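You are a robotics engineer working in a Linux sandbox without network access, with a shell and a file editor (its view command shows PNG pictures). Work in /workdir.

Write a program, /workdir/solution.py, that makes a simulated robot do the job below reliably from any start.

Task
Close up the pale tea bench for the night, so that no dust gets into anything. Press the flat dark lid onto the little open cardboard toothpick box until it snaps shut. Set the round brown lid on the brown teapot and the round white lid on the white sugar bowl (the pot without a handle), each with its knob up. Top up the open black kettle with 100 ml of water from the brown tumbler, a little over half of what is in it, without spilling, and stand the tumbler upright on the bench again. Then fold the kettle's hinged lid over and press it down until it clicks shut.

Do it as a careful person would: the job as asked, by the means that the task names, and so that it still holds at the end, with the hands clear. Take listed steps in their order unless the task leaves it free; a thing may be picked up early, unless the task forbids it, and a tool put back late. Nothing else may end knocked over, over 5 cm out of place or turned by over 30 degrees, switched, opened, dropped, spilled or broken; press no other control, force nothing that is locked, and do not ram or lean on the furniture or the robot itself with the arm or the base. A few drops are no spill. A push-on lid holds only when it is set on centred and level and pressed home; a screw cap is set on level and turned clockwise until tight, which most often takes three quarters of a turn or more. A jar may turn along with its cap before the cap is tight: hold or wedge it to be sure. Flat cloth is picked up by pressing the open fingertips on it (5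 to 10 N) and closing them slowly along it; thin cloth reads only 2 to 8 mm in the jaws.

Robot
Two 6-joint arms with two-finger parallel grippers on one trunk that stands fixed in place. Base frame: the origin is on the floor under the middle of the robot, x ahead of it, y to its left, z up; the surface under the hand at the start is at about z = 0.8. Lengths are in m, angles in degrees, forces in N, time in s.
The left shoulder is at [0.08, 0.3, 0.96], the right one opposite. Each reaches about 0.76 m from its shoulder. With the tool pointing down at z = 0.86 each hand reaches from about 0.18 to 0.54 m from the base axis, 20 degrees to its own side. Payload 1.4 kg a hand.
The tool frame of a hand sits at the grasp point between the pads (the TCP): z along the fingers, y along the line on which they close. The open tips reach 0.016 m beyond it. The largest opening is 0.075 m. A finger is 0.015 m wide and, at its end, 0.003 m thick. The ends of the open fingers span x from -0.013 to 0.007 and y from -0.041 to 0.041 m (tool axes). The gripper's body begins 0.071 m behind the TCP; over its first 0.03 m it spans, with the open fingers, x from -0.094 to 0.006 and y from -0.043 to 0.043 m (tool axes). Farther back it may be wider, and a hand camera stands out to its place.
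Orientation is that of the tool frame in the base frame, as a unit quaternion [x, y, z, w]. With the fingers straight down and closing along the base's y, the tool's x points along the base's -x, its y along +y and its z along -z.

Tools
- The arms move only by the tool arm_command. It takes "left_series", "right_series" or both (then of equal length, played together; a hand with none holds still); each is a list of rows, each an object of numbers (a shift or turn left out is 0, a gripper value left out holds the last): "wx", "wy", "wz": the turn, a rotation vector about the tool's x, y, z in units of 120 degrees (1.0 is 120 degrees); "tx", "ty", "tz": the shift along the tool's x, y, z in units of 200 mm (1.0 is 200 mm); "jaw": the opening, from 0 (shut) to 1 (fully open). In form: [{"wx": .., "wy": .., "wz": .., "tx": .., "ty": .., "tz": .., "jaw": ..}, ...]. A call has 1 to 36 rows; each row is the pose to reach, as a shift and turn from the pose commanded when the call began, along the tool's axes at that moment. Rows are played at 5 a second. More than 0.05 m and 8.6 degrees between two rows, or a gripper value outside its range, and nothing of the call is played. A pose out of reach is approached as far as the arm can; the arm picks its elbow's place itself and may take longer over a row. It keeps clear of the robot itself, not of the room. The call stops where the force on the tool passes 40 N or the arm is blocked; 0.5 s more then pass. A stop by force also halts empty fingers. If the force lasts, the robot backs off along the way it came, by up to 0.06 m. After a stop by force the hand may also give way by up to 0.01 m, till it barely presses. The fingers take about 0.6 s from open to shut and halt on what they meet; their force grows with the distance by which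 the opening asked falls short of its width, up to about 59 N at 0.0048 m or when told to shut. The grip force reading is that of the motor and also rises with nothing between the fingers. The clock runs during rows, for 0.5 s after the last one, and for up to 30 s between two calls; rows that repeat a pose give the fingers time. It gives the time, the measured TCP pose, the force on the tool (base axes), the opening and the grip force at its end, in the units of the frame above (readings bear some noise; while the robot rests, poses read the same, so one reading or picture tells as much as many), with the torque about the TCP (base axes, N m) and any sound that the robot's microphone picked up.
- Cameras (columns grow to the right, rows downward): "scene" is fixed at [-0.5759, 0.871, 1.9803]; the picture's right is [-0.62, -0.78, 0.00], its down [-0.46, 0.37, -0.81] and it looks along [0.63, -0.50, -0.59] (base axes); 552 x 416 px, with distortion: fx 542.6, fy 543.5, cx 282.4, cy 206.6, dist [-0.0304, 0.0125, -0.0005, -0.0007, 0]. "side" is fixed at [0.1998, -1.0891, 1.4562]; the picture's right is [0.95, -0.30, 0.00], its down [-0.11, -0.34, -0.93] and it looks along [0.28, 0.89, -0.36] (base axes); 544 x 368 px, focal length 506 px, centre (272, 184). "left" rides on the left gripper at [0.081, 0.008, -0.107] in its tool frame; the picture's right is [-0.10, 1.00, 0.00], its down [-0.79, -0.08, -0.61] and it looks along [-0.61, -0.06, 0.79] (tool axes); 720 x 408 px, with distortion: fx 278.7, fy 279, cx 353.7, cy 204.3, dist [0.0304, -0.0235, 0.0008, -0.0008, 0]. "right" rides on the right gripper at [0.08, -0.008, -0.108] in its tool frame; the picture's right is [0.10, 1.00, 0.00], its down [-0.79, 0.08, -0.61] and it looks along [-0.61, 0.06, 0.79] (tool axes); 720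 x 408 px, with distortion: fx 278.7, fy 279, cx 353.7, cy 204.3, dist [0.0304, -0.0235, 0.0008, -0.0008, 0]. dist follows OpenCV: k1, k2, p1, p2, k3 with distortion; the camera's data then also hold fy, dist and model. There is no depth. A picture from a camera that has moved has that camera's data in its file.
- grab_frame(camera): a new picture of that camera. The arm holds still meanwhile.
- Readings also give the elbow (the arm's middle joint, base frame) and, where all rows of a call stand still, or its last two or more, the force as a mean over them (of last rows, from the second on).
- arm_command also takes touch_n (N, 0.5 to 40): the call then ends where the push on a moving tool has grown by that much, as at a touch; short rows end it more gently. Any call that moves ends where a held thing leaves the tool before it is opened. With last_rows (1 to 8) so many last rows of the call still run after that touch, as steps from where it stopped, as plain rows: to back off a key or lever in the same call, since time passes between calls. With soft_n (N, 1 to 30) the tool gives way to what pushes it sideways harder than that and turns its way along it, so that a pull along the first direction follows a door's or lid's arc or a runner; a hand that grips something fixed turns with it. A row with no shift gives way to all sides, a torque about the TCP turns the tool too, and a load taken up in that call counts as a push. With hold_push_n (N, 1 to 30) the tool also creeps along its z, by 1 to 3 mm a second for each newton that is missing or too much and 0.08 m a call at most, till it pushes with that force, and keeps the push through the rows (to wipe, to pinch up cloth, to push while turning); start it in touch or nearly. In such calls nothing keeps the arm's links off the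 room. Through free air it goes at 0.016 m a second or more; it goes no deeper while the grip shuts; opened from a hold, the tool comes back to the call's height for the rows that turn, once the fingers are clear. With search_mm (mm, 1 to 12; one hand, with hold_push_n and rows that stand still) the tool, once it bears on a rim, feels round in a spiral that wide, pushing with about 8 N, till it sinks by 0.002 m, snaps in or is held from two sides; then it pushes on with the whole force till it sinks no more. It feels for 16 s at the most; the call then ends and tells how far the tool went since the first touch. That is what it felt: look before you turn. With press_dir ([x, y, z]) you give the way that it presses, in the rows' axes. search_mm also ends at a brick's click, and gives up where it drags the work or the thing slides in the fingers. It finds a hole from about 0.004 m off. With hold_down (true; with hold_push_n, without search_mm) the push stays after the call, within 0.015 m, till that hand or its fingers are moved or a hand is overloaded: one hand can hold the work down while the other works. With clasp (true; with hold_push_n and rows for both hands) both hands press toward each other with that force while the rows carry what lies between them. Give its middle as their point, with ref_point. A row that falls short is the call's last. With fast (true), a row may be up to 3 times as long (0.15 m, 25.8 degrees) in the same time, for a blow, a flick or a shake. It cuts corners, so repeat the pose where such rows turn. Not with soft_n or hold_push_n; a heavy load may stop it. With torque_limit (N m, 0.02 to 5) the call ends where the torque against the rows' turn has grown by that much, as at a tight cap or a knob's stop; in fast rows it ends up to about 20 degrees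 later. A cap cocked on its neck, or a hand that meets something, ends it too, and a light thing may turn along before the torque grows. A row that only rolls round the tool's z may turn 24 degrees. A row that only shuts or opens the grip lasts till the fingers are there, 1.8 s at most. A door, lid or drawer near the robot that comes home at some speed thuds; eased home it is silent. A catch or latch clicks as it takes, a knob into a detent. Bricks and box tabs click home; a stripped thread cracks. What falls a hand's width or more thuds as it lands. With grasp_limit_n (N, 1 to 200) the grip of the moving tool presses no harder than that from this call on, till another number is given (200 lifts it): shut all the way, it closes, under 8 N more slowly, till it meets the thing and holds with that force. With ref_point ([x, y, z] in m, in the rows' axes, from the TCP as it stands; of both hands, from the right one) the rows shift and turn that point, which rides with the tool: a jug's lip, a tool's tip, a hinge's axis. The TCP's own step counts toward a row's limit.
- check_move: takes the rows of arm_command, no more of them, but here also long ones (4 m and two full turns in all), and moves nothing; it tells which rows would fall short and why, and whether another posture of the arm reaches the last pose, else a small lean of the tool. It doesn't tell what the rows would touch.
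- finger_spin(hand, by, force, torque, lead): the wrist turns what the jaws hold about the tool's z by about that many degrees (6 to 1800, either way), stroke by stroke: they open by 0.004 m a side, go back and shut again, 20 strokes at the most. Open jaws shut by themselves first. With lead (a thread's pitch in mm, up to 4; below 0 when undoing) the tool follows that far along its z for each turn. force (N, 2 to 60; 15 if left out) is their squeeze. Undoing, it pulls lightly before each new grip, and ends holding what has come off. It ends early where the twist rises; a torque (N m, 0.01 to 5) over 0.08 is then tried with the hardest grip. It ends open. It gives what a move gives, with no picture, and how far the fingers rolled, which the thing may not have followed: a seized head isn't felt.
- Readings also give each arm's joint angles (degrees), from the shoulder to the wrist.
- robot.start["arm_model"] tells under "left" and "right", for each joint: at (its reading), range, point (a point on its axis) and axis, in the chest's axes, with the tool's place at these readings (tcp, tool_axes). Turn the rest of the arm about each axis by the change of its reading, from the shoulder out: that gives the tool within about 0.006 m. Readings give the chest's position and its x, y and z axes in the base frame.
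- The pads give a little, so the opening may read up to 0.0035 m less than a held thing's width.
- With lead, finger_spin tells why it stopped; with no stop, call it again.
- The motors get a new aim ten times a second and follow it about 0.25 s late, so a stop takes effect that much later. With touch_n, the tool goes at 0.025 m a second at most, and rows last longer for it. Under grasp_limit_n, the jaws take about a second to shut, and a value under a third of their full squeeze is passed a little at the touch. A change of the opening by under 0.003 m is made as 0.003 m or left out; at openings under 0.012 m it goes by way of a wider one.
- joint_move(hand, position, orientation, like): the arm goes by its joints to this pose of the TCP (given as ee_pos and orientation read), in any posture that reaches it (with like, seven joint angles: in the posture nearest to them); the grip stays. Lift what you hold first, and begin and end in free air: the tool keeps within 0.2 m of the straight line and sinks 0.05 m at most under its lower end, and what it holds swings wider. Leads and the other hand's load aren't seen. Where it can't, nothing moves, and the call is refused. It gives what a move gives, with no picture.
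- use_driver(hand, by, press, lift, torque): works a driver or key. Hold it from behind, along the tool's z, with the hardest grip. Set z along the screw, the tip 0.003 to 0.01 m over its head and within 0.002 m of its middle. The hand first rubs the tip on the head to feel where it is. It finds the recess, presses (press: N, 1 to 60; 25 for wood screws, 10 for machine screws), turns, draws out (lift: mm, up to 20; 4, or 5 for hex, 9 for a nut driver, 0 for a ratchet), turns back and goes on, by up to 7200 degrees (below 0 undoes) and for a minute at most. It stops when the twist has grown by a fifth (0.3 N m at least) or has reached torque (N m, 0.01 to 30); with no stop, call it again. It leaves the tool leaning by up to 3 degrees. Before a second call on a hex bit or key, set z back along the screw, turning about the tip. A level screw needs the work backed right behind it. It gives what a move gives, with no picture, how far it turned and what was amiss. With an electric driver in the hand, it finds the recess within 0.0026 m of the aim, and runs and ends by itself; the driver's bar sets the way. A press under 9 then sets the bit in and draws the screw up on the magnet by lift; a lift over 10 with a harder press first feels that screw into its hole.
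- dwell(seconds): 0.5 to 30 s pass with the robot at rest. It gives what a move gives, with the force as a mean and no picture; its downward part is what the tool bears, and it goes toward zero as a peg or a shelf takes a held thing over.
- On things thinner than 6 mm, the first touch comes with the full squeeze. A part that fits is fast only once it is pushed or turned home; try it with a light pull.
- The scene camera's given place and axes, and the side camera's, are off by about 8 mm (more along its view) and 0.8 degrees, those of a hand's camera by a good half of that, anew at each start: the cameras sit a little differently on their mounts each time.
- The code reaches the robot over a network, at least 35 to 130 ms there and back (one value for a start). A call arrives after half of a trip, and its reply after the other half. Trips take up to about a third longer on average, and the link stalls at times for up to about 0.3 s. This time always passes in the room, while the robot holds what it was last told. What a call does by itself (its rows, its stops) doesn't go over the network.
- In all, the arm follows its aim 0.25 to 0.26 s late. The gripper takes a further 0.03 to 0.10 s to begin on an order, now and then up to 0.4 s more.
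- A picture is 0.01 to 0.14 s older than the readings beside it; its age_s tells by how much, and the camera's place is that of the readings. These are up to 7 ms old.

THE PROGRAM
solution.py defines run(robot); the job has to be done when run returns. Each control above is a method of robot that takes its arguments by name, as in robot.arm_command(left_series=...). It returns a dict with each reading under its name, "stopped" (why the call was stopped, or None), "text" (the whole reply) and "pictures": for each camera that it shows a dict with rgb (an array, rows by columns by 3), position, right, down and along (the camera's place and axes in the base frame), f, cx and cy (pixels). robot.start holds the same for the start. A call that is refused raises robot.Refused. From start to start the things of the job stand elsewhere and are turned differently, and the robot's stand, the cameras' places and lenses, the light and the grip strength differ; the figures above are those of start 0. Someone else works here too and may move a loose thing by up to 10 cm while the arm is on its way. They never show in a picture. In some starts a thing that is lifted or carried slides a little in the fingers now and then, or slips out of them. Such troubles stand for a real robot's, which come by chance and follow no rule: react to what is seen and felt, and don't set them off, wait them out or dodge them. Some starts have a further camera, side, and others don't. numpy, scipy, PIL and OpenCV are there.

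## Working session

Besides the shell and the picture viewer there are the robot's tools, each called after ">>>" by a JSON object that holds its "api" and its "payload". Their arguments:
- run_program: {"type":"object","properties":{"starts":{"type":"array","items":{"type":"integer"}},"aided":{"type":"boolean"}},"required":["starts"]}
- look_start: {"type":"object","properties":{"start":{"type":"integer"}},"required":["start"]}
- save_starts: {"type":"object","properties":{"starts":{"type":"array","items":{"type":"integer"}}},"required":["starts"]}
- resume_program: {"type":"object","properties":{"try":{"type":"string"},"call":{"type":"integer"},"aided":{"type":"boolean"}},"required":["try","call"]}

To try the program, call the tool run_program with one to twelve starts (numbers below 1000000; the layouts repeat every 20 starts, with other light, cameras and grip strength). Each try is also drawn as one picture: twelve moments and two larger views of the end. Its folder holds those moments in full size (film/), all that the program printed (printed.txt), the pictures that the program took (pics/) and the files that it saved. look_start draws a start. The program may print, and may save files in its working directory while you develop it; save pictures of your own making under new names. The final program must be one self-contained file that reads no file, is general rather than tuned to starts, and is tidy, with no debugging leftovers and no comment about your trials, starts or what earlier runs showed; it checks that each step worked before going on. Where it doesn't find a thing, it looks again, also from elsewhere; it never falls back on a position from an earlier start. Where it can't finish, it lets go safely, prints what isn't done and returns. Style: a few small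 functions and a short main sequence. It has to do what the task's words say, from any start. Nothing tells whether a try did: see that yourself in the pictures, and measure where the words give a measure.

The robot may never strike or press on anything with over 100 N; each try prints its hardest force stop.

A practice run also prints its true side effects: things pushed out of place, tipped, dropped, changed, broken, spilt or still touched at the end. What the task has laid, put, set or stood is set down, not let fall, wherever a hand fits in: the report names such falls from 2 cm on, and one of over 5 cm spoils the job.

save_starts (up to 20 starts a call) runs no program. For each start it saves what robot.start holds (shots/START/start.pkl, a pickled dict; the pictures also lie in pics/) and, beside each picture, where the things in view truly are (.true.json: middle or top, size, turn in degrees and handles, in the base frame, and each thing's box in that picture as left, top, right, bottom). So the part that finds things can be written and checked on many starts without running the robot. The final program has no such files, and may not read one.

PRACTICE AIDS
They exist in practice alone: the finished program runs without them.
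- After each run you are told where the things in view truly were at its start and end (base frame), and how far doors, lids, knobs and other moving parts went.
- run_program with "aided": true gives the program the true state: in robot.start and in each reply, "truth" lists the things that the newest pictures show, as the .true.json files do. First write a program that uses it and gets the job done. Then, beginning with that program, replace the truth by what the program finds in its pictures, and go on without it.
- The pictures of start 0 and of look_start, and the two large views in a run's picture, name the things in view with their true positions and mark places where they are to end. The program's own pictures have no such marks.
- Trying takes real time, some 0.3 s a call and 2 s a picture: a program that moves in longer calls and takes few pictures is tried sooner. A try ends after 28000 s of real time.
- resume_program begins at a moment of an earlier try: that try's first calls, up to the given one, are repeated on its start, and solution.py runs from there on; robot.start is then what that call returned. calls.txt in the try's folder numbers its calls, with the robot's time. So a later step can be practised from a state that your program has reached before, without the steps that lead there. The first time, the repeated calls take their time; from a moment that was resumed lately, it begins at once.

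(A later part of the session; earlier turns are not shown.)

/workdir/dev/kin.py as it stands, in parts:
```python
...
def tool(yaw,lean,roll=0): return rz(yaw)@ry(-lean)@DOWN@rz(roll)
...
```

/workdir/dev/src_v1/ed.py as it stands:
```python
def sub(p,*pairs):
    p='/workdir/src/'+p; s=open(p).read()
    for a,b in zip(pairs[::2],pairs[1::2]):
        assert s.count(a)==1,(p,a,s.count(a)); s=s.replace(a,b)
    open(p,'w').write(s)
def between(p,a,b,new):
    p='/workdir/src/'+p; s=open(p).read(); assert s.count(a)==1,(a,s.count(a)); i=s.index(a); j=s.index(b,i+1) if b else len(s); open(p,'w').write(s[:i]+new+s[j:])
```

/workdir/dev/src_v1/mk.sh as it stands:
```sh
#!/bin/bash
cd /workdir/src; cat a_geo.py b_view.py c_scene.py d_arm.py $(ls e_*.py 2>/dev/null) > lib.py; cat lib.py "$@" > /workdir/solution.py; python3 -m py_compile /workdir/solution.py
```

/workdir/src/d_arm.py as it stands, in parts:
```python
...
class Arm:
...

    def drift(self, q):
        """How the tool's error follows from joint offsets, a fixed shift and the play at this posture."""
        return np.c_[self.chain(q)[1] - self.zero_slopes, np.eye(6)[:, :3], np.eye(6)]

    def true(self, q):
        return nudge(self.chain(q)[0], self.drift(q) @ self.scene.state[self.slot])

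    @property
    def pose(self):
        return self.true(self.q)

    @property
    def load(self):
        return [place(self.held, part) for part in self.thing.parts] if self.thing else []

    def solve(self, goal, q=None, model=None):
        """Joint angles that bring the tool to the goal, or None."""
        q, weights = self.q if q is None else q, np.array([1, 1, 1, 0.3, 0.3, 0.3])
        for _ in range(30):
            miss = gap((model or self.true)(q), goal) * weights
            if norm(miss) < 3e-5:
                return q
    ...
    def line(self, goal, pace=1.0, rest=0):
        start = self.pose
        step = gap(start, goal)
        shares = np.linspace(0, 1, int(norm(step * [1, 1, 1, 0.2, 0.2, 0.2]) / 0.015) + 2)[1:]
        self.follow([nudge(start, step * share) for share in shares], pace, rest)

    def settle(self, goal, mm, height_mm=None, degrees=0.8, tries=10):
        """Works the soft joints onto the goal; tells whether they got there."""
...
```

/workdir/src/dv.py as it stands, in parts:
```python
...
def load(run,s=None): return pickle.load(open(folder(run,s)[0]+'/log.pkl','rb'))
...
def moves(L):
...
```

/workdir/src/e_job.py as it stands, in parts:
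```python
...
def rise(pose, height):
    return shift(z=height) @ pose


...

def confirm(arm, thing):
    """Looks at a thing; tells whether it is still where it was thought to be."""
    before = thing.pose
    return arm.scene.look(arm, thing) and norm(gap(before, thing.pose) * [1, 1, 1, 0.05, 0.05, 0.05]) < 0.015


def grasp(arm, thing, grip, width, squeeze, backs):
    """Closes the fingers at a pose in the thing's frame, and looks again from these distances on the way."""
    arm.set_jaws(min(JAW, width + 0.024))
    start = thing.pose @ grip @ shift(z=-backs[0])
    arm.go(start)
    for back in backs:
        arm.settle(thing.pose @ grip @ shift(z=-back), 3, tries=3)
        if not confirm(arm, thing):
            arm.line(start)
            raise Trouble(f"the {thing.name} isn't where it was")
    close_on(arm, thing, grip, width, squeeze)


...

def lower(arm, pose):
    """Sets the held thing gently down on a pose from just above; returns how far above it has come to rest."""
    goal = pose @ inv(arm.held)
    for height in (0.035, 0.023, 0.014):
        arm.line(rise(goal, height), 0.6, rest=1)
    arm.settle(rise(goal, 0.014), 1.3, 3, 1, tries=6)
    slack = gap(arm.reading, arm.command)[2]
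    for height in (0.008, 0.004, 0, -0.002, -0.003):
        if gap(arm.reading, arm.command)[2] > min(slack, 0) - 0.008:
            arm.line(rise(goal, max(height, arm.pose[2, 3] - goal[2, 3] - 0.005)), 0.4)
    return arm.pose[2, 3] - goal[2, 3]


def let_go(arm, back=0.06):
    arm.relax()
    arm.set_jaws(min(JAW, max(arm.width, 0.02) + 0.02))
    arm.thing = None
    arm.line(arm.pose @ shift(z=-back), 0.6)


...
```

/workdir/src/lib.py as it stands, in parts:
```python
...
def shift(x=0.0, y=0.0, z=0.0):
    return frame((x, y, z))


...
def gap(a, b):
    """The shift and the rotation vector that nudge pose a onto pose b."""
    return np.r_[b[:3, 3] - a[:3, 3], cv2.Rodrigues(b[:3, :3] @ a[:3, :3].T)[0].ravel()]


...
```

```bash
cd /workdir/src; cat e_pour.py tap.py
```

```text
# ---------------------------------------------------------------- pouring

DOSE = 100
LIP = np.array([0, -0.033, 0.13])
TUMBLER_GRIP = shift(z=0.094) @ pointing(0, 70) @ shift(z=-0.007)


def bore(z):
    return 26 + 5.3 * z / 130


def content(level, angle=0.0):
    """The ml in the tumbler, tipped by angle, when the water crosses its axis at level (mm)."""
    z = np.arange(6.05, 130, 0.1)
    cut = np.clip((level - z) / (bore(z) * np.tan(np.radians(angle)) + 0.05), -1, 1)
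    return (bore(z) ** 2 * (np.arccos(-cut) + cut * np.sqrt(1 - cut ** 2))).sum() / 1e4


def angle_keeping(ml):
    """The tilt at which the tumbler holds this much, level with its lip."""
    angles = np.arange(89.0, 20, -1)
    return np.interp(ml, [content(130 - bore(130) * np.tan(np.radians(angle)), angle) for angle in angles], angles)


def pouring(kettle, heading, angle):
    """The tumbler's pose with its lip over the kettle. The lip lies to one side of the lower finger, and
    so far in that what creeps back along the wall still drips inside."""
    back = np.interp(angle, [42, 55, 65], [0.03, 0.006, 0])
    height = np.interp(angle, [42, 55, 65, 78], [0.285, 0.278, 0.264, 0.248])
    lip = kettle.pose @ shift(-0.003, -0.018, height) @ turn(Z, heading) @ shift(y=back)
    return lip @ turn(X, angle) @ frame(-LIP) @ turn(Z, -17)


def mouth_views(arm, tumbler):
    """Poses from which the hand's camera looks down into the tumbler, the steepest first."""
    mouth = place(tumbler.pose, Z * 0.13)
    facing, views = turn(Z, arm.heading(mouth)), []
    for yaw, lean, roll in grid([-30, -15, 0, 15, 30], np.arange(0, 61, 10), [0, -60, 60, -80, 80, -100, 100]):
        turned = facing @ pointing(yaw, lean) @ turn(Z, roll)
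        for eye in grid([0, -0.015, -0.03, -0.045], [0, -0.015, 0.015, -0.03, 0.03], [0.11, 0.14]):
            x, y, depth = -place(facing, eye) @ (turned @ arm.mount)[:3, :3]
            if abs(x) < 0.85 * depth and -0.42 * depth < y < (0.1 if abs(x) > 0.7 * depth else -0.3) * depth:
                pose = shift(*mouth + place(facing, eye) - place(turned, arm.mount[:3, 3])) @ turned
                views.append((max(0.2, norm(eye[:2]) / eye[2]) + eye[2] + 0.2 * max(0, -y / depth - 0.2), pose))
    return (pose for _, pose in sorted(views, key=lambda view: view[0]) if strain(arm, [pose]) < 3.5)


def water_level(view, pose):
    """The height in mm of the water's edge, from its size beside that of the tumbler's mouth; or None."""
    mouth = [lathe((33.3, 130))]
    points, normals = view.outline([place(pose, mouth[0])])
    steps = grid(*[np.linspace(-0.012, 0.012, 25)] * 2, [-0.006, 0, 0.006])
    best = steps[view.contrast(view.project(points + steps[:, None]), normals, "red", 2).argmax()]
    rim = Fit(view, mouth, "red", 0.3, shift(*best) @ pose, spread(5, 0.01))
    view.free = view.free * view.paint([place(rim.pose, lathe((30.5, 130)))], 0)
    levels = np.arange(10.0, 120)
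    rings = [view.outline([place(rim.pose, lathe((bore(level), level)))]) for level in levels]
    level = levels[np.argmax([view.contrast(view.project(points), normals, "water", 2) for points, normals in rings])]
    for _ in range(4):
        edge = Fit(view, [lathe((bore(level), level))], "water", 0.5, rim.pose, np.diag([1e-6, 1e-6, 1e-4, 1e-9, 1e-9, 1e-9]),
                   reaches=(4, 3))
        level += edge.step[2] * 800
    return level if rim.good(0.7, 0.4) and edge.good(0.6, 0.4) else None


def measure_water(arm, tumbler):
    """The ml in the standing tumbler."""
    arm.set_jaws(JAW)
    for pose in islice(mouth_views(arm, tumbler), 0, 9, 4):
        arm.go(pose)
        level = water_level(arm.picture(), tumbler.pose)
        if level:
            return content(level)
    tumbler.sure = False
    raise Trouble("can't see the water in the tumbler")


def plan_pour(scene, tumbler, kettle):
    plans = []
    for arm in scene.arms:
        grips = [turn(Z, arm.heading(tumbler.pose[:3, 3]) + aside) for aside in (0, -15, 15, -30, 30)]
        tools = [frame(tumbler.pose[:3, 3]) @ facing @ TUMBLER_GRIP for facing in grips]
        cost, tool = cheapest((strain(arm, [tool, tool @ shift(z=-0.09), rise(tool, 0.22)], [tumbler]), tool) for tool in tools)
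        for heading in range(35, 71, 5):
            poses = [pouring(kettle, heading, angle) @ TUMBLER_GRIP for angle in (42, 55, 70, 80)]
            plans.append((cost + strain(arm, poses, [tumbler]) + abs(heading - 50) / 20, (arm, tool, heading)))
    return best_plan(plans)


def pour(arm, kettle, heading, angle):
    """Tips the held tumbler over the kettle, ever more slowly up to the angle, and brings it back upright."""
    tipped = lambda angle: pouring(kettle, heading, angle) @ inv(arm.held)
    high = rise(arm.pose, 0.19)
    arm.line(high, 0.6)
    arm.line(tipped(42), 0.5)
    try:
        arm.settle(tipped(42), 4, degrees=1, tries=3)
        for short in (26, 20, 13, 9, 6, 3.5, 2, 1, 0.4, 0, 0, 0, 0):
            if short in (26, 9, 2):
                check_hold(arm)
            arm.line(tipped(max(42, angle - short)), 0.3)
    finally:
        if arm.width > 0.006:
            arm.follow([tipped(55), tipped(42)], 0.5)
            arm.line(high, 0.5)


def top_up(scene, tumbler, kettle):
    """Pours until the level has fallen by the dose. Some water lags behind the tilt; each pour tells how much."""
    lag = 8
    for _ in range(4):
        arm = plan_pour(scene, tumbler, kettle)[0]
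        scene.water.append(measure_water(arm, tumbler))
        wanted, left = scene.water[0] - DOSE, scene.water[-1]
        if left < wanted + 9:
            return print(f"Poured {scene.water[0] - left:.0f} ml into the kettle.")
        if len(scene.water) > 1:
            lag = np.clip(lag + left - wanted - 3, 0, 25)
        arm, tool, heading = plan_pour(scene, tumbler, kettle)
        scene.state[tumbler.slot[2]] = np.arctan2(tool[1, 2], tool[0, 2])
        grasp(arm, tumbler, TUMBLER_GRIP, 0.065, 50, (0.09, 0.055))
        lift(arm, tumbler, 3.7 + left / 100)
        scene.look(arm, kettle)
        if not kettle.sure:
            raise Trouble("the kettle isn't where it was")
        pour(arm, kettle, heading, angle_keeping(wanted - lag))
        put_back(arm)
    raise Trouble("too little water comes out")


# ---------------------------------------------------------------- the kettle's lid

def plan_fold(scene, kettle):
    plans = []
    for arm in scene.arms:
        for yaw, lean in grid([60, 75, 90, 105], [70, 80, 88, 95]):
            grip = shift(-0.0746, 0, 0.022) @ pointing(yaw, lean) @ shift(-0.001, 0, -0.007)
            tools = [kettle.pose @ hinge(angle) @ grip for angle in np.linspace(scene.lid_angle, 0, 4)]
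            cost = strain(arm, tools + [tools[0] @ shift(z=-0.07)], [kettle], 0.045)
            plans.append((cost + abs(yaw - 90) / 30 + (lean / 60) ** 2, (arm, grip)))
    return best_plan(plans)


def lid_seen(arm, kettle):
    return arm.scene.track(arm.picture(), arm, kettle.detail)


def shut_kettle(scene, kettle):
    """Folds the lid over by its knob and presses it down. If the knob isn't there, the lid may have fallen to."""
    arm, grip = plan_fold(scene, kettle)
    start = kettle.pose @ hinge(scene.lid_angle) @ grip @ shift(z=-0.07)
    arm.set_jaws(0.048)
    arm.go(start)
    arm.settle(start, 3, tries=3)
    lid_seen(arm, kettle)
    try:
        close_on(arm, kettle, hinge(scene.lid_angle) @ grip, 0.021, 20)
    except Trouble:
        scene.swing_lid(OPEN - scene.lid_angle)
        raise
    arm.follow([kettle.pose @ hinge(angle) @ grip for angle in np.linspace(scene.lid_angle, 0, 12)], 0.35)
    scene.swing_lid(0)
    clicked = press(arm, "click", 24)
    let_go(arm, 0.07)
    if not (clicked and lid_seen(arm, kettle)):
        raise Trouble("the kettle's lid isn't shut")


# ---------------------------------------------------------------- the job

STEPS = [("shut the toothpick box", shut_box, "box lid", "box"),
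         ("set the lid on the teapot", set_lid, "teapot lid", "teapot"),
         ("set the lid on the sugar bowl", set_lid, "sugar lid", "sugar bowl"),
         ("top up the kettle", top_up, "tumbler", "kettle"),
         ("shut the kettle", shut_kettle, "kettle")]


def withdraw(arm):
    """Empties the hand and takes it out of the way; what has fallen out of it is to be looked for again."""
    if arm.thing:
        arm.set_jaws(0)
        if arm.width < 0.006:
            arm.thing.sure, arm.thing.loose, arm.thing = False, True, None
            arm.set_jaws(0.04)
        else:
            with suppress(Trouble):
                arm.line(rise(arm.pose, 0.03), 0.5)
            put_back(arm)
    elif arm.shut:
        let_go(arm)
    arm.park()


def clear_hands(scene):
    for arm in scene.arms:
        withdraw(arm)


def persist(scene, step, *names):
    """Tries a step until it has worked; tells whether it has."""
    things, scene.heard = [scene.things[name] for name in names], ""
    for _ in range(4):
        try:
            clear_hands(scene)
            survey(scene, things)
            step(scene, *things)
            return True
        except Trouble as trouble:
            print("Trouble:", trouble)
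    return False


def run(robot):
    scene = Scene()
    for arm in [Arm(robot, scene, side) for side in ("left", "right")]:
        with suppress(Trouble):
            arm.line(shift(-0.02, 0, 0.04) @ arm.pose)
            arm.line(arm.home)
    with suppress(Trouble):
        survey(scene, scene.things.values(), least=3)
    undone = [title for title, *step in STEPS if not persist(scene, *step)]
    persist(scene, clear_hands)
    print("Not done: " + "; ".join(undone) if undone else "The tea bench is closed up.")


# ---- DEV
import pickle, time, functools
LOG=[]; TRUTH={}; NOTE=[]
np.set_printoptions(precision=1,suppress=True,linewidth=160)
class Tap:
    def __init__(s,robot):
        s.r=robot; s.start=robot.start; s.Refused=robot.Refused; s.n=0; s.t=0; LOG.append(('start',{},robot.start))
    def __getattr__(s,name):
        f=getattr(s.r,name)
        def call(**kw):
            r=f(**kw); s.n+=1; s.t=r.get('time_s',s.t); q=dict(r)
            for t in r.get('truth',[]) or []: TRUTH[t['name']]=t
            if q.get('pictures'): q['pictures']={c:{**p,'rgb':cv2.imencode('.png',p['rgb'])[1]} for c,p in q['pictures'].items()}
            LOG.append((name,kw,q)); return r
        return call
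def mm(a,b): return gap(a,b)*np.r_[[1000]*3,[57.3]*3]
def note(*a): NOTE.append('%d t%.0f p%d '%(ROBOT.n,ROBOT.t,sum(e[0]=='grab_frame' for e in LOG))+' '.join(str(x) for x in a))
def spy(name,show):
    f=globals()[name]
    def g(*a,**k):
        h=getattr(a[0],'held',None)
        try: r=f(*a,**k)
        except Trouble as e: note(name,'TROUBLE',e); raise
        note(name,*show(a,r,h)); return r
    globals()[name]=g
spy('confirm',lambda a,r,h:(a[1].name,r,a[1].pose[:2,3]*1000))
spy('lid_seen',lambda a,r,h:(r,))
spy('close_on',lambda a,r,h:(a[0].side,a[1].name,'w%.1f'%(a[0].width*1000),'lean%.0f'%(180-tilt(a[0].pose)),mm(a[1].pose@a[2],a[0].pose)))
spy('check_hold',lambda a,r,h:(r,mm(h,a[0].held),))
spy('inspect',lambda a,r,h:())
spy('lower',lambda a,r,h:('%.1f'%(r*1000),mm(a[1],a[0].pose@a[0].held),a[0].force))
spy('hook_on',lambda a,r,h:('%.1f'%(r*1000),a[0].force))
spy('press',lambda a,r,h:(r,a[0].scene.heard))
spy('let_go',lambda a,r,h:())
spy('survey',lambda a,r,h:())
spy('measure_water',lambda a,r,h:('%.1f'%r,))
spy('pour',lambda a,r,h:(a[2],'%.1f'%a[3]))
_pic=Arm.picture
def _picture(arm):
    v=_pic(arm); sc=arm.scene
    LOG.append(('mark',{},dict(side=arm.side,state=sc.state.copy(),cov=sc.cov.astype('f4'),q=[a.q for a in sc.arms],w=[a.width for a in sc.arms],thing=arm.thing and arm.thing.name,held=arm.held,lid=sc.lid_angle,
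        flags={n:(t.stands,t.sure,t.loose,len(t.parts)) for n,t in sc.things.items()})))
    return v
Arm.picture=_picture
_run=run
def run(robot):
    global ROBOT
    ROBOT=Tap(robot)
    try: _run(ROBOT)
    finally: pickle.dump(LOG,open('log.pkl','wb')); open('notes.txt','w').write('\n'.join(NOTE)+'\n')
```

```bash
cd /workdir/src; cat dv.py | head -60; cat t19.py; grep -v "survey$" ../runs/021_start2/notes.txt
```

```text
import sys,glob,pickle,time; sys.path.insert(0,'/workdir/dev')
from lib import *
from vw import sheet,plot
np.set_printoptions(precision=1,suppress=True,linewidth=200)
NAMES={'kettle':'kettle base','teapot':'brown teapot','tumbler':'smoked tumbler','teapot lid':'teapot lid','sugar lid':'sugar bowl lid','sugar bowl':'sugar bowl','box lid':'toothpick box lid','box':'empty toothpick box'}
MD=np.r_[[1000]*3,[57.3]*3]
def folder(run,s=None): return sorted(glob.glob(f'/workdir/runs/{int(run):03d}_start{"*" if s is None else s}'))
def load(run,s=None): return pickle.load(open(folder(run,s)[0]+'/log.pkl','rb'))
def runstarts(run): return sorted(int(d.split('start')[1]) for d in folder(run))
def decode(r): return {**r,'pictures':{c:{**p,'rgb':cv2.imdecode(p['rgb'],1)} for c,p in r['pictures'].items()}}
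class Fake:
    def __init__(s,st): s.start=st
    def grab_frame(s,camera): return decode(s.frame)
def replay(L):
    "yields (scene, arm, truth) at each picture; arm.picture() gives it"
    r=Fake(L[0][2]); sc=Scene(); arms={s:Arm(r,sc,s) for s in('left','right')}; T={t['name']:t for t in r.start.get('truth',[])}
    for name,kw,q in L[1:]:
        if name=='mark': continue
        for t in q.get('truth',[]) or []: T[t['name']]=t
        if name=='grab_frame':
            if kw['camera'] in arms: r.frame=q; yield sc,arms[kw['camera']],T
        elif 'left_ee_pos' in q:
            for a in arms.values(): a.read(q)
def dots(im,uv,col):
    for u,v in uv:
        if abs(u)<900 and abs(v)<900: cv2.circle(im,(int(u*16),int(v*16)),12,col,-1,cv2.LINE_AA,4)
def show(v,sc=None,parts=(),gamma=.7):
    im=(255*(np.clip(v.rgb,0,255)/255.)**gamma).astype(np.uint8)
    for P in ([t.solids() for t in sc.standing()] if sc else [])+list(parts): dots(im,v.project(v.outline(P,70)[0]),(0,255,0))
    return im
def terr(t,T):
    u=T.get(NAMES[t.name])
    if not u: return np.full(3,np.nan)
    c=np.array(u['centre'][:2]); 
    if t.name=='teapot': c=c+.003*np.array([np.cos(np.radians(u['yaw'])),np.sin(np.radians(u['yaw']))])
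    dy=(np.degrees(t.scene.state[t.slot][2])-u['yaw']+t.period/2)%t.period-t.period/2 if t.period else 0
    return np.r_[(t.pose[:2,3]-c)*1000,dy]
def pics(run,s=None): return [decode(q)['pictures'][kw['camera']]['rgb'] for n,kw,q in load(run,s) if n=='grab_frame']
def gam(i,g=.6): return (255*(i/255.)**g).astype(np.uint8)
def moves(L):
    "yields (index, arm, kw, reply) after each arm_command, with arm.command tracked"
    r=Fake(L[0][2]); sc=Scene(); arms={s:Arm(r,sc,s) for s in('left','right')}; n=0
    for name,kw,q in L[1:]:
        if name=='mark': continue
        n+=1
        if 'left_ee_pos' in q:
            for a in arms.values(): a.read(q)
        for s,a in arms.items():
            if name=='arm_command' and s+'_series' in kw:
                w=kw[s+'_series'][-1]; a.command=a.reading if q['stopped'] else a.command@nudge(np.eye(4),np.array([w[k] for k in('tx','ty','tz','wx','wy','wz')])*np.repeat([.2,np.radians(120)],3)); yield n,a,kw,q
from dv import *
run,s,i,j=sys.argv[1:5]; last={}
np.set_printoptions(precision=2,formatter={'float':lambda x:'%5.2f'%x})
for n,a,kw,q in moves(load(run,s)):
    qc=a.solve(a.command,a.q,lambda q:a.chain(q)[0])
    if qc is None: last.pop(a.side,None); continue
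    if a.side in last and int(i)<=n<=int(j):
        q0,c0=last[a.side]; print(n,'dc',np.degrees(qc-c0)[:5],'dq',np.degrees(a.q-q0)[:5],'lag',np.degrees(qc-a.q)[:5])
    last[a.side]=(a.q,qc)
24 t46 p7 confirm box lid True [430.6 177.6]
27 t48 p8 confirm box lid True [430.4 178.4]
29 t53 p8 close_on left box lid w37.1 lean0 [ 0.2 -1.1 -1.4  0.2  0.  -0.2]
33 t63 p9 confirm box True [407.6  70.4]
34 t63 p10 check_hold True [0.6 0.2 0.1 0.1 0.2 0. ]
42 t75 p10 hook_on 4.2 [-2.3  2.2  4.4]
45 t79 p10 press True heard: snap
48 t84 p10 let_go
52 t98 p11 confirm teapot lid True [ 414.7 -226.3]
54 t100 p12 confirm teapot lid False [ 454.1 -250.6]
60 t115 p13 confirm teapot lid True [ 454.2 -248.7]
63 t118 p14 confirm teapot lid True [ 453.8 -248.8]
65 t122 p14 close_on right teapot lid w14.7 lean46 [0.5 0.8 0.1 0.1 0.1 0.1]
70 t129 p15 confirm teapot True [ 556.6 -294.2]
71 t129 p16 check_hold True [ 0.3  0.3  0.1 -0.1  0.1  0. ]
79 t137 p16 lower -1.4 [ 1.5  0.4 -1.3 -0.  -0.5 -0.2] [-5.6  0.1  0.5]
82 t142 p16 let_go
87 t160 p17 confirm sugar lid True [405.9 -49.8]
90 t162 p18 confirm sugar lid True [406.1 -49.6]
93 t168 p18 close_on right sugar lid w18.9 lean51 [ 2.   0.2 -0.1 -0.2  0.1 -0.2]
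98 t175 p19 confirm sugar bowl True [ 698.9 -106.3]
99 t175 p20 check_hold True [-0.5 -1.  -0.1  0.1 -0.   0.1]
112 t191 p20 lower 6.5 [ 4.5  0.1  6.6  0.3 -0.9  0.1] [-5.5 -2.   0.3]
118 t197 p21 confirm sugar bowl True [ 697.8 -104.9]
119 t197 p22 check_hold True [-0.1 -0.3  0.   0.2 -0.  -0.2]
133 t213 p22 lower -0.1 [ 1.3  0.4 -0.   0.2 -0.8  0.1] [-10.   -3.1  -1.1]
136 t217 p22 let_go
140 t231 p23 measure_water 180.2
146 t242 p24 confirm tumbler True [580.8 278.7]
149 t244 p25 confirm tumbler True [580.4 280.4]
151 t248 p25 close_on left tumbler w65.7 lean70 [-0.2  0.5  0.4 -0.2  0.1 -0.3]
158 t266 p27 check_hold True [-0.   0.3  0.  -0.  -0.   0.1]
162 t271 p28 check_hold True [-0.   0.1  0.  -0.  -0.   0. ]
166 t274 p29 check_hold True [-0.9  1.8  1.5 -0.4 -0.9  1. ]
176 t294 p29 pour 50 74.0
178 t298 p30 check_hold True [ 0.   0.1 -0.  -0.   0.   0. ]
186 t305 p30 lower 1.1 [ 2.6  0.5  1.2 -0.1 -0.8  0.2] [-1.  -0.4  0.5]
189 t310 p30 let_go
193 t320 p32 measure_water 80.6
198 t338 p33 lid_seen True
201 t344 p33 close_on left kettle w23.0 lean89 [ 1.5 -0.7  0.5  0.4  0.1  0.2]
204 t358 p33 press True heard: click
207 t363 p33 let_go
208 t363 p34 lid_seen True
```

```bash
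cd /workdir/src; python3 t19.py 21 2 95 134; python3 - <<'E'
from dv import *
L=load(21,2)
for n,a,kw,q in moves(L):
    if 97<=n<=112: print(n,np.degrees(a.q),a.reading[:3,3]*1000,a.command[:3,3]*1000)
print(np.degrees(a.limits))
E
```

```text
95 dc [-0.18 -4.20 -2.60  7.29 -0.28] dq [-0.17 -3.49 -2.17  7.11 -0.08] lag [ 0.01 -0.43 -0.92  0.05 -0.30]
96 dc [-7.16 29.81 -71.88 28.68 38.36] dq [-7.03 28.84 -71.95 28.86 38.06] lag [-0.13  0.54 -0.85 -0.14 -0.00]
97 dc [-0.16  0.27  1.64 -1.18  0.43] dq [ 0.01  0.39  1.14 -0.82  0.19] lag [-0.30  0.42 -0.35 -0.50  0.24]
100 dc [-0.47 18.23 -25.72  7.36 -0.08] dq [-0.58 18.39 -27.25  7.90  0.14] lag [-0.19  0.26  1.18 -1.05  0.03]
101 dc [ 0.13 -2.12  8.35 -5.34 -0.17] dq [ 0.09 -1.57  9.85 -6.12  0.05] lag [-0.15 -0.29 -0.32 -0.27 -0.19]
102 dc [ 0.05 -1.51  2.45 -2.21 -0.21] dq [-0.05 -0.25  0.96 -1.39 -0.51] lag [-0.05 -1.54  1.16 -1.09  0.10]
103 dc [ 0.10 -1.23  1.43 -0.80  0.30] dq [ 0.07 -0.52  0.72 -0.07  0.14] lag [-0.02 -2.25  1.88 -1.82  0.27]
104 dc [ 0.03 -0.73  0.76 -0.75  0.16] dq [ 0.04 -1.42  2.63 -1.68  0.40] lag [-0.03 -1.55 -0.00 -0.88  0.04]
105 dc [-0.01  0.69 -1.87  0.94 -0.23] dq [-0.07 -0.03 -0.19 -0.06 -0.12] lag [ 0.02 -0.83 -1.68  0.12 -0.07]
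106 dc [ 0.06  0.77 -1.79  1.05 -0.11] dq [ 0.02  0.17 -1.99  1.00 -0.19] lag [ 0.06 -0.22 -1.49  0.16  0.01]
107 dc [ 0.04  0.61  0.19  0.05  0.08] dq [ 0.12  0.03 -0.21  0.33  0.03] lag [-0.02  0.35 -1.09 -0.12  0.07]
108 dc [-0.08  0.57  0.42 -0.30  0.05] dq [-0.11 -0.18  1.63 -1.05  0.01] lag [ 0.01  1.10 -2.30  0.64  0.11]
109 dc [ 0.03  0.65 -0.32 -0.02  0.04] dq [ 0.06  1.00 -1.77  0.99  0.02] lag [-0.02  0.75 -0.85 -0.37  0.13]
110 dc [-0.03 -0.45  1.98 -1.45  0.03] dq [-0.00 -0.29  1.57 -1.39  0.02] lag [-0.05  0.58 -0.45 -0.44  0.15]
111 dc [-0.03 -0.26  1.54 -1.10  0.01] dq [-0.04  0.02  1.30 -2.21  0.08] lag [-0.04  0.30 -0.21  0.67  0.08]
112 dc [ 0.01 -0.39  1.21  0.24 -0.07] dq [-0.12  0.00  0.04  0.06 -0.21] lag [ 0.09 -0.09  0.95  0.86  0.22]
113 dc [ 0.01  3.04 -12.82  9.78  0.00] dq [ 0.05  0.88 -7.47  9.05  0.09] lag [ 0.04  2.07 -4.40  1.59  0.13]
114 dc [ 0.37 -18.28 24.48 -7.69  0.28] dq [ 0.22 -15.12 19.50 -5.03  0.20] lag [ 0.19 -1.10  0.59 -1.07  0.21]
115 dc [ 0.14 -1.65  1.80 -0.98  0.08] dq [ 0.21 -1.30  2.06 -1.09  0.25] lag [ 0.12 -1.44  0.32 -0.97  0.04]
116 dc [-0.07 -0.36 -0.26  0.11 -0.18] dq [ 0.05  0.01 -0.35  0.36  0.14] lag [-0.01 -1.81  0.41 -1.22 -0.29]
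117 dc [-0.13 -0.35  0.07 -0.24 -0.33] dq [-0.09 -0.30  0.09 -0.24 -0.37] lag [-0.05 -1.86  0.40 -1.21 -0.25]
120 dc [-0.21 17.73 -25.23  7.27 -0.54] dq [-0.10 14.59 -22.70  5.60 -0.43] lag [-0.16  1.28 -2.13  0.46 -0.36]
121 dc [-0.10  1.37  3.95 -2.97  0.01] dq [-0.08  0.90  4.84 -3.47 -0.21] lag [-0.18  1.75 -3.03  0.96 -0.14]
122 dc [-0.03 -0.21  2.51 -2.22  0.23] dq [-0.04  1.10 -0.97  0.04  0.06] lag [-0.18  0.44  0.45 -1.29  0.03]
123 dc [ 0.00 -1.09  3.07 -2.05  0.18] dq [ 0.04 -0.25  3.05 -2.53  0.20] lag [-0.21 -0.40  0.47 -0.81  0.01]
124 dc [-0.04 -0.99  0.32  0.33 -0.01] dq [-0.02 -1.43  2.81 -1.64  0.07] lag [-0.23  0.04 -2.02  1.16 -0.06]
125 dc [-0.01  0.67 -2.96  2.21 -0.07] dq [ 0.04  0.26 -2.11  2.48 -0.05] lag [-0.29  0.45 -2.87  0.89 -0.09]
126 dc [-0.06  0.29 -0.60 -0.39 -0.02] dq [-0.12 -0.12 -0.84 -0.36 -0.18] lag [-0.23  0.86 -2.64  0.86  0.08]
127 dc [ 0.06  0.39  0.28 -0.05  0.17] dq [ 0.03  0.17 -0.34  0.47  0.14] lag [-0.20  1.08 -2.02  0.34  0.10]
128 dc [ 0.03  0.24  0.59 -0.50  0.02] dq [ 0.05  0.43 -0.33  0.15  0.00] lag [-0.21  0.90 -1.10 -0.32  0.12]
129 dc [-0.02 -0.29  1.65 -1.29  0.02] dq [-0.03  0.19  0.33 -0.50  0.13] lag [-0.20  0.42  0.22 -1.11  0.02]
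130 dc [ 0.01 -0.52  2.12 -1.53 -0.10] dq [ 0.01 -0.21  2.26 -2.06 -0.15] lag [-0.19  0.11  0.07 -0.57  0.06]
131 dc [ 0.01 -0.50  2.05 -1.48  0.05] dq [ 0.05 -0.12  1.71 -2.21  0.17] lag [-0.23 -0.26  0.41  0.15 -0.06]
132 dc [-0.04 -0.43  1.01  0.10 -0.12] dq [-0.12 -0.07  0.20 -0.15 -0.19] lag [-0.15 -0.62  1.23  0.41  0.02]
133 dc [ 0.08 -0.36  1.04  0.03  0.08] dq [ 0.07 -1.29  2.75 -1.60  0.02] lag [-0.13  0.32 -0.48  2.03  0.07]
134 dc [ 0.13 -0.32  0.49 -2.04 -0.07] dq [ 0.11  0.27 -0.80  0.79  0.05] lag [-0.11 -0.28  0.82 -0.80 -0.05]
97 [18.1 48.9 49.7 31.5 93.6  3.9] [ 657.2 -112.5  968.3] [ 660.9 -115.4  967.8]
100 [17.5 67.3 22.4 39.4 93.7  3.8] [ 698.5 -106.6  937.8] [ 699.8 -108.7  929.4]
101 [17.6 65.7 32.3 33.2 93.8  3.7] [ 694.7 -107.   902.7] [ 697.1 -107.7  908.9]
102 [17.6 65.4 33.3 31.9 93.2  3.4] [ 696.5 -105.7  902.4] [ 698.3 -106.2  914.5]
103 [17.6 64.9 34.  31.8 93.4  3.5] [ 695.1 -105.7  903.4] [ 697.7 -106.   920.3]
104 [17.7 63.5 36.6 30.1 93.8  3.5] [ 694.4 -106.6  905.3] [ 698.4 -105.8  925.2]
105 [17.6 63.5 36.4 30.  93.7  3.5] [ 695.3 -106.8  907.1] [ 699.9 -104.7  928.2]
106 [17.6 63.6 34.4 31.  93.5  3.5] [ 697.3 -105.3  916.6] [ 700.5 -103.3  929.4]
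107 [17.8 63.7 34.2 31.4 93.5  3.5] [ 696.4 -104.2  916.8] [ 699.4 -103.4  920.9]
108 [17.6 63.5 35.9 30.3 93.5  3.8] [ 695.7 -105.6  910.1] [ 699.2 -104.6  912.3]
109 [17.7 64.5 34.1 31.3 93.5  3.6] [ 696.5 -104.8  908.7] [ 699.5 -104.4  907.4]
110 [17.7 64.2 35.7 29.9 93.5  3.6] [ 696.7 -104.8  904.5] [ 699.1 -105.1  902.4]
111 [17.7 64.2 37.  27.7 93.6  3.7] [ 700.  -104.4  901.1] [ 698.5 -105.7  897.4]
112 [17.5 64.2 37.  27.8 93.4  3.4] [ 700.  -105.5  900.6] [ 694.4 -106.8  892.5]
[[-148.  173.]
 [ -88.  118.]
 [   2.  175.]
 [ -88.   88.]
 [   2.  178.]
 [-118.  118.]]
```

```bash
cd /workdir/src; python3 - <<'E'
from ed import *
between('e_job.py','def lower(arm, pose):','def let_go(','''def lower(arm, pose):
    """Sets the held thing gently down on a pose from above; returns how far above it has come to rest.
    It never steps back up, since the joints' friction throws the hand about at each reversal."""
    goal = pose @ inv(arm.held)
    above = lambda: arm.pose[2, 3] - goal[2, 3]
    for height in (0.036, 0.027, 0.02, 0.015):
        arm.line(rise(goal, min(height, above())), 0.6, rest=1)
    firm = min(arm.slack, 0) - 0.008
    for _ in range(10):
        aside = above() > 0.0035 and norm(gap(arm.pose, goal)[:2]) > 0.0015
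        if above() < -0.003 or arm.slack < firm and not aside:
            break
        arm.line(rise(goal, above() - (0 if aside else 0.005)), 0.4)
    return above()


''')
sub('d_arm.py','''    @property
    def load(self):''','''    @property
    def slack(self):
        """How far the command lies above the tool."""
        return self.command[2, 3] - self.reading[2, 3]

    @property
    def load(self):''')
sub('e_job.py','''def confirm(arm, thing):''','''def confirm(arm, thing, leeway=0.015):''','[1, 1, 1, 0.05, 0.05, 0.05]) < 0.015','[1, 1, 1, 0.05, 0.05, 0.05]) < leeway',
'''    for back in backs:
        arm.settle(thing.pose @ grip @ shift(z=-back), 3, tries=3)
        if not confirm(arm, thing):''','''    for back, leeway in zip(backs, (0.015, 0.006)):
        arm.settle(thing.pose @ grip @ shift(z=-back), 3, tries=3)
        if not confirm(arm, thing, leeway):''')
E
./mk.sh tap.py
```

```text
(no output)
```

>>> {"api": "run_program", "payload": {"starts": [3,4,5,6], "aided": true}}

```text
start 3: the program ran to its end; ended at 1056 s after 582 calls; force stops 0; side effects: none; picture: runs/024_start3/film.png
truly, at the start (base frame, m): empty toothpick box middle [0.47, -0.017, 0.81], turned -122.0 degrees; teapot lid middle [0.482, -0.357, 0.816], turned -21.0 degrees; brown teapot middle [0.671, -0.33, 0.847], turned 21.0 degrees; sugar bowl lid middle [0.475, -0.146, 0.818], turned -66.0 degrees; sugar bowl middle [0.676, -0.146, 0.832], turned -154.0 degrees; smoked tumbler middle [0.63, 0.23, 0.865], turned 90.0 degrees; kettle middle [0.69, 0.037, 0.914], turned -90.0 degrees; tea bench top [0.63, -0.2, 0.8], turned 90.0 degrees; kettle lid middle [0.691, 0.015, 1.072], turned to 82.0 degrees (shut 0.0, open 82.0); white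 guest towel middle [0.524, 0.29, 0.812], its own corners [[0.578, 0.228, 0.803], [0.581, 0.233, 0.809], [0.603, 0.247, 0.807], [0.579, 0.226, 0.819]], 29% lying open; toothpick box lid middle [0.48, 0.13, 0.804], turned 90.0 degrees; blue teacup middle [0.55, -0.6, 0.836], turned -140.0 degrees; kettle switch middle [0.593, 0.013, 0.838], turned to 0.0 degrees (shut 0.0, open 14.0); kettle base middle [0.69, 0.068, 0.811], turned -90.0 degrees; towel chest top drawer middle [0.615, 0.56, 0.646], slid to 0.0 (shut 0.0, open 0.37); towel warmer door middle [0.637, 0.639, 0.999], turned to 0.0 degrees (shut 0.0, open 110.0)
truly, at the end (base frame, m): empty toothpick box middle [0.47, -0.017, 0.81], turned -122.0 degrees; teapot lid middle [0.676, -0.328, 0.903], turned -51.0 degrees; brown teapot middle [0.672, -0.33, 0.847], turned 21.0 degrees; sugar bowl lid middle [0.674, -0.147, 0.876], turned -91.0 degrees; sugar bowl middle [0.675, -0.147, 0.832], turned -156.0 degrees; smoked tumbler middle [0.629, 0.233, 0.865], turned 95.0 degrees; kettle middle [0.69, 0.036, 0.914], turned -90.0 degrees; tea bench top [0.63, -0.2, 0.8], turned 90.0 degrees; kettle lid middle [0.69, 0.064, 1.015], turned to -0.0 degrees (shut 0.0, open 82.0); white guest towel middle [0.524, 0.29, 0.812], its own corners [[0.578, 0.228, 0.803], [0.581, 0.233, 0.809], [0.602, 0.247, 0.805], [0.579, 0.226, 0.819]], 29% lying open; toothpick box lid middle [0.478, 0.128, 0.804], turned 89.0 degrees
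truly, parts that move: kettle lid turns from 0 (shut) to 82 (open) degrees: 82 at the start, -0 to 82 on the way, -0 at the end; kettle switch turns from 0 (shut) to 14 (open) degrees: 0 at the start, 0 to 0 on the way, 0 at the end; towel chest top drawer slides from 0 (shut) to 370 (open) mm: 0 at the start, 0 to 0 on the way, 0 at the end; towel warmer door turns from 0 (shut) to 110 (open) degrees: 0 at the start, 0 to 0 on the way, 0 at the end; towel warmer switch turns from -7 (shut) to 7 (open) degrees: -7 at the start, -7 to -7 on the way, -7 at the end; teapot cupboard left door turns from 0 (shut) to 95 (open) degrees: 0 at the start, 0 to 0 on the way, 0 at the end; dial turns from 0 (shut) to 355 (open) degrees: 0 at the start, 0 to 0 on the way, 0 at the end
Trouble: can't get a clear look at the box
Trouble: can't get a clear look at the box
Trouble: can't get a clear look at the box
Trouble: can't get a clear look at the box
Trouble: the right arm was stopped: stopped in row 5 (right hand): the held thing left the tool; the commanded pose is now the measured one
Trouble: the sugar lid isn't where it was
Trouble: the left arm was stopped: stopped in row 5 (left hand): the held thing left the tool; the commanded pose is now the measured one
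Poured 121 ml into the kettle.
Trouble: the kettle's lid isn't shut
Not done: shut the toothpick box

start 4: the program ran to its end; ended at 382 s after 218 calls; force stops 0; side effects: none; picture: runs/024_start4/film.png
truly, at the start (base frame, m): empty toothpick box middle [0.449, 0.226, 0.81], turned -134.0 degrees; teapot lid middle [0.353, -0.185, 0.816], turned 88.0 degrees; brown teapot middle [0.526, -0.181, 0.847], turned 11.0 degrees; sugar bowl lid middle [0.39, -0.014, 0.818], turned -153.0 degrees; sugar bowl middle [0.53, 0.03, 0.832], turned 90.0 degrees; smoked tumbler middle [0.53, 0.38, 0.865], turned 90.0 degrees; kettle middle [0.59, 0.187, 0.914], turned -90.0 degrees; tea bench top [0.53, -0.05, 0.8], turned 90.0 degrees; kettle lid middle [0.591, 0.165, 1.072], turned to 82.0 degrees (shut 0.0, open 82.0); toothpick box lid middle [0.38, 0.28, 0.804], turned 90.0 degrees; white guest towel middle [0.424, 0.44, 0.812], its own corners [[0.478, 0.378, 0.803], [0.481, 0.383, 0.809], [0.503, 0.397, 0.807], [0.479, 0.376, 0.819]], 29% lying open; blue teacup middle [0.45, -0.45, 0.836], turned -140.0 degrees; kettle switch middle [0.493, 0.163, 0.838], turned to 0.0 degrees (shut 0.0, open 14.0); kettle base middle [0.59, 0.218, 0.811], turned -90.0 degrees; tea tray middle [0.49, -0.54, 0.825], turned 90.0 degrees; teaspoon middle [0.56, -0.55, 0.816], turned 95.0 degrees
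truly, at the end (base frame, m): empty toothpick box middle [0.46, 0.215, 0.81], turned -132.0 degrees; teapot lid middle [0.531, -0.18, 0.903], turned 149.0 degrees; brown teapot middle [0.526, -0.18, 0.847], turned 10.0 degrees; sugar bowl lid middle [0.53, 0.031, 0.876], turned -136.0 degrees; sugar bowl middle [0.53, 0.03, 0.832], turned 89.0 degrees; smoked tumbler middle [0.535, 0.384, 0.865], turned 91.0 degrees; kettle middle [0.587, 0.187, 0.914], turned -92.0 degrees; tea bench top [0.53, -0.05, 0.8], turned 90.0 degrees; kettle lid middle [0.589, 0.215, 1.015], turned to -0.0 degrees (shut 0.0, open 82.0); toothpick box lid middle [0.461, 0.214, 0.817], turned 48.0 degrees; white guest towel middle [0.424, 0.44, 0.812], its own corners [[0.478, 0.378, 0.803], [0.481, 0.383, 0.809], [0.503, 0.397, 0.807], [0.479, 0.376, 0.819]], 29% lying open; blue teacup middle [0.45, -0.45, 0.836], turned -140.0 degrees; kettle switch middle [0.49, 0.167, 0.838], turned to 0.0 degrees (shut 0.0, open 14.0); tea tray middle [0.49, -0.54, 0.825], turned 90.0 degrees; kettle base middle [0.59, 0.218, 0.811], turned -90.0 degrees; white teacup middle [0.44, -0.64, 0.836], turned -120.0 degrees
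truly, parts that move: kettle lid turns from 0 (shut) to 82 (open) degrees: 82 at the start, -0 to 82 on the way, -0 at the end; kettle switch turns from 0 (shut) to 14 (open) degrees: 0 at the start, 0 to 0 on the way, 0 at the end; towel warmer switch turns from -7 (shut) to 7 (open) degrees: -7 at the start, -7 to -7 on the way, -7 at the end; teapot cupboard right door turns from 0 (shut) to 95 (open) degrees: 0 at the start, 0 to 0 on the way, 0 at the end; dial turns from 0 (shut) to 355 (open) degrees: 0 at the start, 0 to 0 on the way, 0 at the end
Poured 107 ml into the kettle.
The tea bench is closed up.

start 5: the program ran to its end; ended at 435 s after 250 calls; force stops 0; side effects: none; picture: runs/024_start5/film.png
truly, at the start (base frame, m): empty toothpick box middle [0.421, 0.052, 0.81], turned 134.0 degrees; teapot lid middle [0.4, -0.205, 0.816], turned -101.0 degrees; brown teapot middle [0.587, -0.277, 0.847], turned -155.0 degrees; sugar bowl lid middle [0.416, -0.056, 0.818], turned -46.0 degrees; sugar bowl middle [0.58, -0.07, 0.832], turned 90.0 degrees; smoked tumbler middle [0.58, 0.28, 0.865], turned 90.0 degrees; kettle middle [0.64, 0.087, 0.914], turned -90.0 degrees; kettle lid middle [0.641, 0.065, 1.072], turned to 82.0 degrees (shut 0.0, open 82.0); white guest towel middle [0.474, 0.34, 0.812], its own corners [[0.528, 0.278, 0.803], [0.531, 0.283, 0.809], [0.553, 0.297, 0.807], [0.529, 0.276, 0.819]], 29% lying open; toothpick box lid middle [0.43, 0.18, 0.804], turned 90.0 degrees; blue teacup middle [0.5, -0.55, 0.836], turned -140.0 degrees; kettle switch middle [0.543, 0.063, 0.838], turned to 0.0 degrees (shut 0.0, open 14.0); towel warmer switch middle [0.588, 0.54, 0.834], turned to -7.0 degrees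 (shut -7.0, open 7.0); kettle base middle [0.64, 0.118, 0.811], turned -90.0 degrees; tea tray middle [0.54, -0.64, 0.825], turned 90.0 degrees; teaspoon middle [0.61, -0.65, 0.816], turned 95.0 degrees
truly, at the end (base frame, m): empty toothpick box middle [0.43, 0.049, 0.81], turned 133.0 degrees; teapot lid middle [0.586, -0.278, 0.903], turned -71.0 degrees; brown teapot middle [0.587, -0.277, 0.847], turned -155.0 degrees; sugar bowl lid middle [0.581, -0.071, 0.876], turned -75.0 degrees; sugar bowl middle [0.58, -0.07, 0.832], turned 90.0 degrees; smoked tumbler middle [0.583, 0.278, 0.865], turned 81.0 degrees; kettle middle [0.64, 0.086, 0.914], turned -90.0 degrees; kettle lid middle [0.641, 0.114, 1.015], turned to -0.0 degrees (shut 0.0, open 82.0); white guest towel middle [0.474, 0.34, 0.812], its own corners [[0.528, 0.278, 0.803], [0.531, 0.283, 0.809], [0.553, 0.297, 0.807], [0.529, 0.276, 0.819]], 29% lying open; toothpick box lid middle [0.43, 0.049, 0.817], turned 133.0 degrees; blue teacup middle [0.5, -0.55, 0.836], turned -140.0 degrees; kettle switch middle [0.544, 0.062, 0.838], turned to 0.0 degrees (shut 0.0, open 14.0); towel warmer switch middle [0.588, 0.54, 0.834], turned to -7.0 degrees (shut -7.0, open 7.0)
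truly, parts that move: kettle lid turns from 0 (shut) to 82 (open) degrees: 82 at the start, -0 to 82 on the way, -0 at the end; kettle switch turns from 0 (shut) to 14 (open) degrees: 0 at the start, 0 to 0 on the way, 0 at the end; towel warmer switch turns from -7 (shut) to 7 (open) degrees: -7 at the start, -7 to -7 on the way, -7 at the end; dial turns from 0 (shut) to 355 (open) degrees: 0 at the start, 0 to 0 on the way, 0 at the end; teapot cupboard left door turns from 0 (shut) to 95 (open) degrees: 0 at the start, 0 to 0 on the way, 0 at the end; towel warmer door turns from 0 (shut) to 110 (open) degrees: 0 at the start, 0 to 0 on the way, 0 at the end
Trouble: the sugar lid isn't where it was
Trouble: the left arm was stopped: stopped in row 6 (left hand): the held thing left the tool; the commanded pose is now the measured one
Poured 117 ml into the kettle.
The tea bench is closed up.

start 6: the program ran to its end; ended at 397 s after 236 calls; force stops 0; side effects: none; picture: runs/024_start6/film.png
truly, at the start (base frame, m): empty toothpick box middle [0.464, 0.141, 0.81], turned 110.0 degrees; teapot lid middle [0.504, -0.13, 0.816], turned 112.0 degrees; brown teapot middle [0.653, -0.272, 0.847], turned -13.0 degrees; sugar bowl lid middle [0.46, 0.015, 0.818], turned 53.0 degrees; sugar bowl middle [0.7, -0.071, 0.832], turned -81.0 degrees; smoked tumbler middle [0.63, 0.33, 0.865], turned 90.0 degrees; kettle middle [0.69, 0.137, 0.914], turned -90.0 degrees; tea bench top [0.63, -0.1, 0.8], turned 90.0 degrees; kettle lid middle [0.691, 0.115, 1.072], turned to 82.0 degrees (shut 0.0, open 82.0); toothpick box lid middle [0.48, 0.23, 0.804], turned 90.0 degrees; white guest towel middle [0.524, 0.39, 0.812], its own corners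 [[0.578, 0.328, 0.803], [0.581, 0.333, 0.809], [0.603, 0.347, 0.807], [0.579, 0.326, 0.819]], 29% lying open; blue teacup middle [0.55, -0.5, 0.836], turned -140.0 degrees; kettle switch middle [0.593, 0.113, 0.838], turned to 0.0 degrees (shut 0.0, open 14.0); kettle base middle [0.69, 0.168, 0.811], turned -90.0 degrees; tea tray middle [0.59, -0.59, 0.825], turned 90.0 degrees; towel warmer switch middle [0.638, 0.59, 0.834], turned to -7.0 degrees (shut -7.0, open 7.0)
truly, at the end (base frame, m): empty toothpick box middle [0.466, 0.143, 0.81], turned 110.0 degrees; teapot lid middle [0.655, -0.273, 0.903], turned 82.0 degrees; brown teapot middle [0.653, -0.273, 0.847], turned -12.0 degrees; sugar bowl lid middle [0.697, -0.072, 0.876], turned 23.0 degrees; sugar bowl middle [0.697, -0.072, 0.832], turned -81.0 degrees; smoked tumbler middle [0.636, 0.332, 0.865], turned 86.0 degrees; kettle middle [0.69, 0.137, 0.914], turned -90.0 degrees; tea bench top [0.63, -0.1, 0.8], turned 90.0 degrees; kettle lid middle [0.69, 0.165, 1.015], turned to -0.0 degrees (shut 0.0, open 82.0); toothpick box lid middle [0.466, 0.143, 0.817], turned 110.0 degrees; white guest towel middle [0.524, 0.39, 0.812], its own corners [[0.578, 0.328, 0.803], [0.581, 0.333, 0.809], [0.603, 0.347, 0.807], [0.579, 0.326, 0.819]], 29% lying open; blue teacup middle [0.55, -0.5, 0.836], turned -140.0 degrees; kettle switch middle [0.593, 0.113, 0.838], turned to 0.0 degrees (shut 0.0, open 14.0)
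truly, parts that move: kettle lid turns from 0 (shut) to 82 (open) degrees: 82 at the start, -0 to 82 on the way, -0 at the end; kettle switch turns from 0 (shut) to 14 (open) degrees: 0 at the start, 0 to 0 on the way, 0 at the end; towel warmer switch turns from -7 (shut) to 7 (open) degrees: -7 at the start, -7 to -7 on the way, -7 at the end; teapot cupboard left door turns from 0 (shut) to 95 (open) degrees: 0 at the start, 0 to 0 on the way, 0 at the end; dial turns from 0 (shut) to 355 (open) degrees: 0 at the start, 0 to 0 on the way, 0 at the end
Poured 99 ml into the kettle.
Trouble: the kettle's lid isn't shut
The tea bench is closed up.
```

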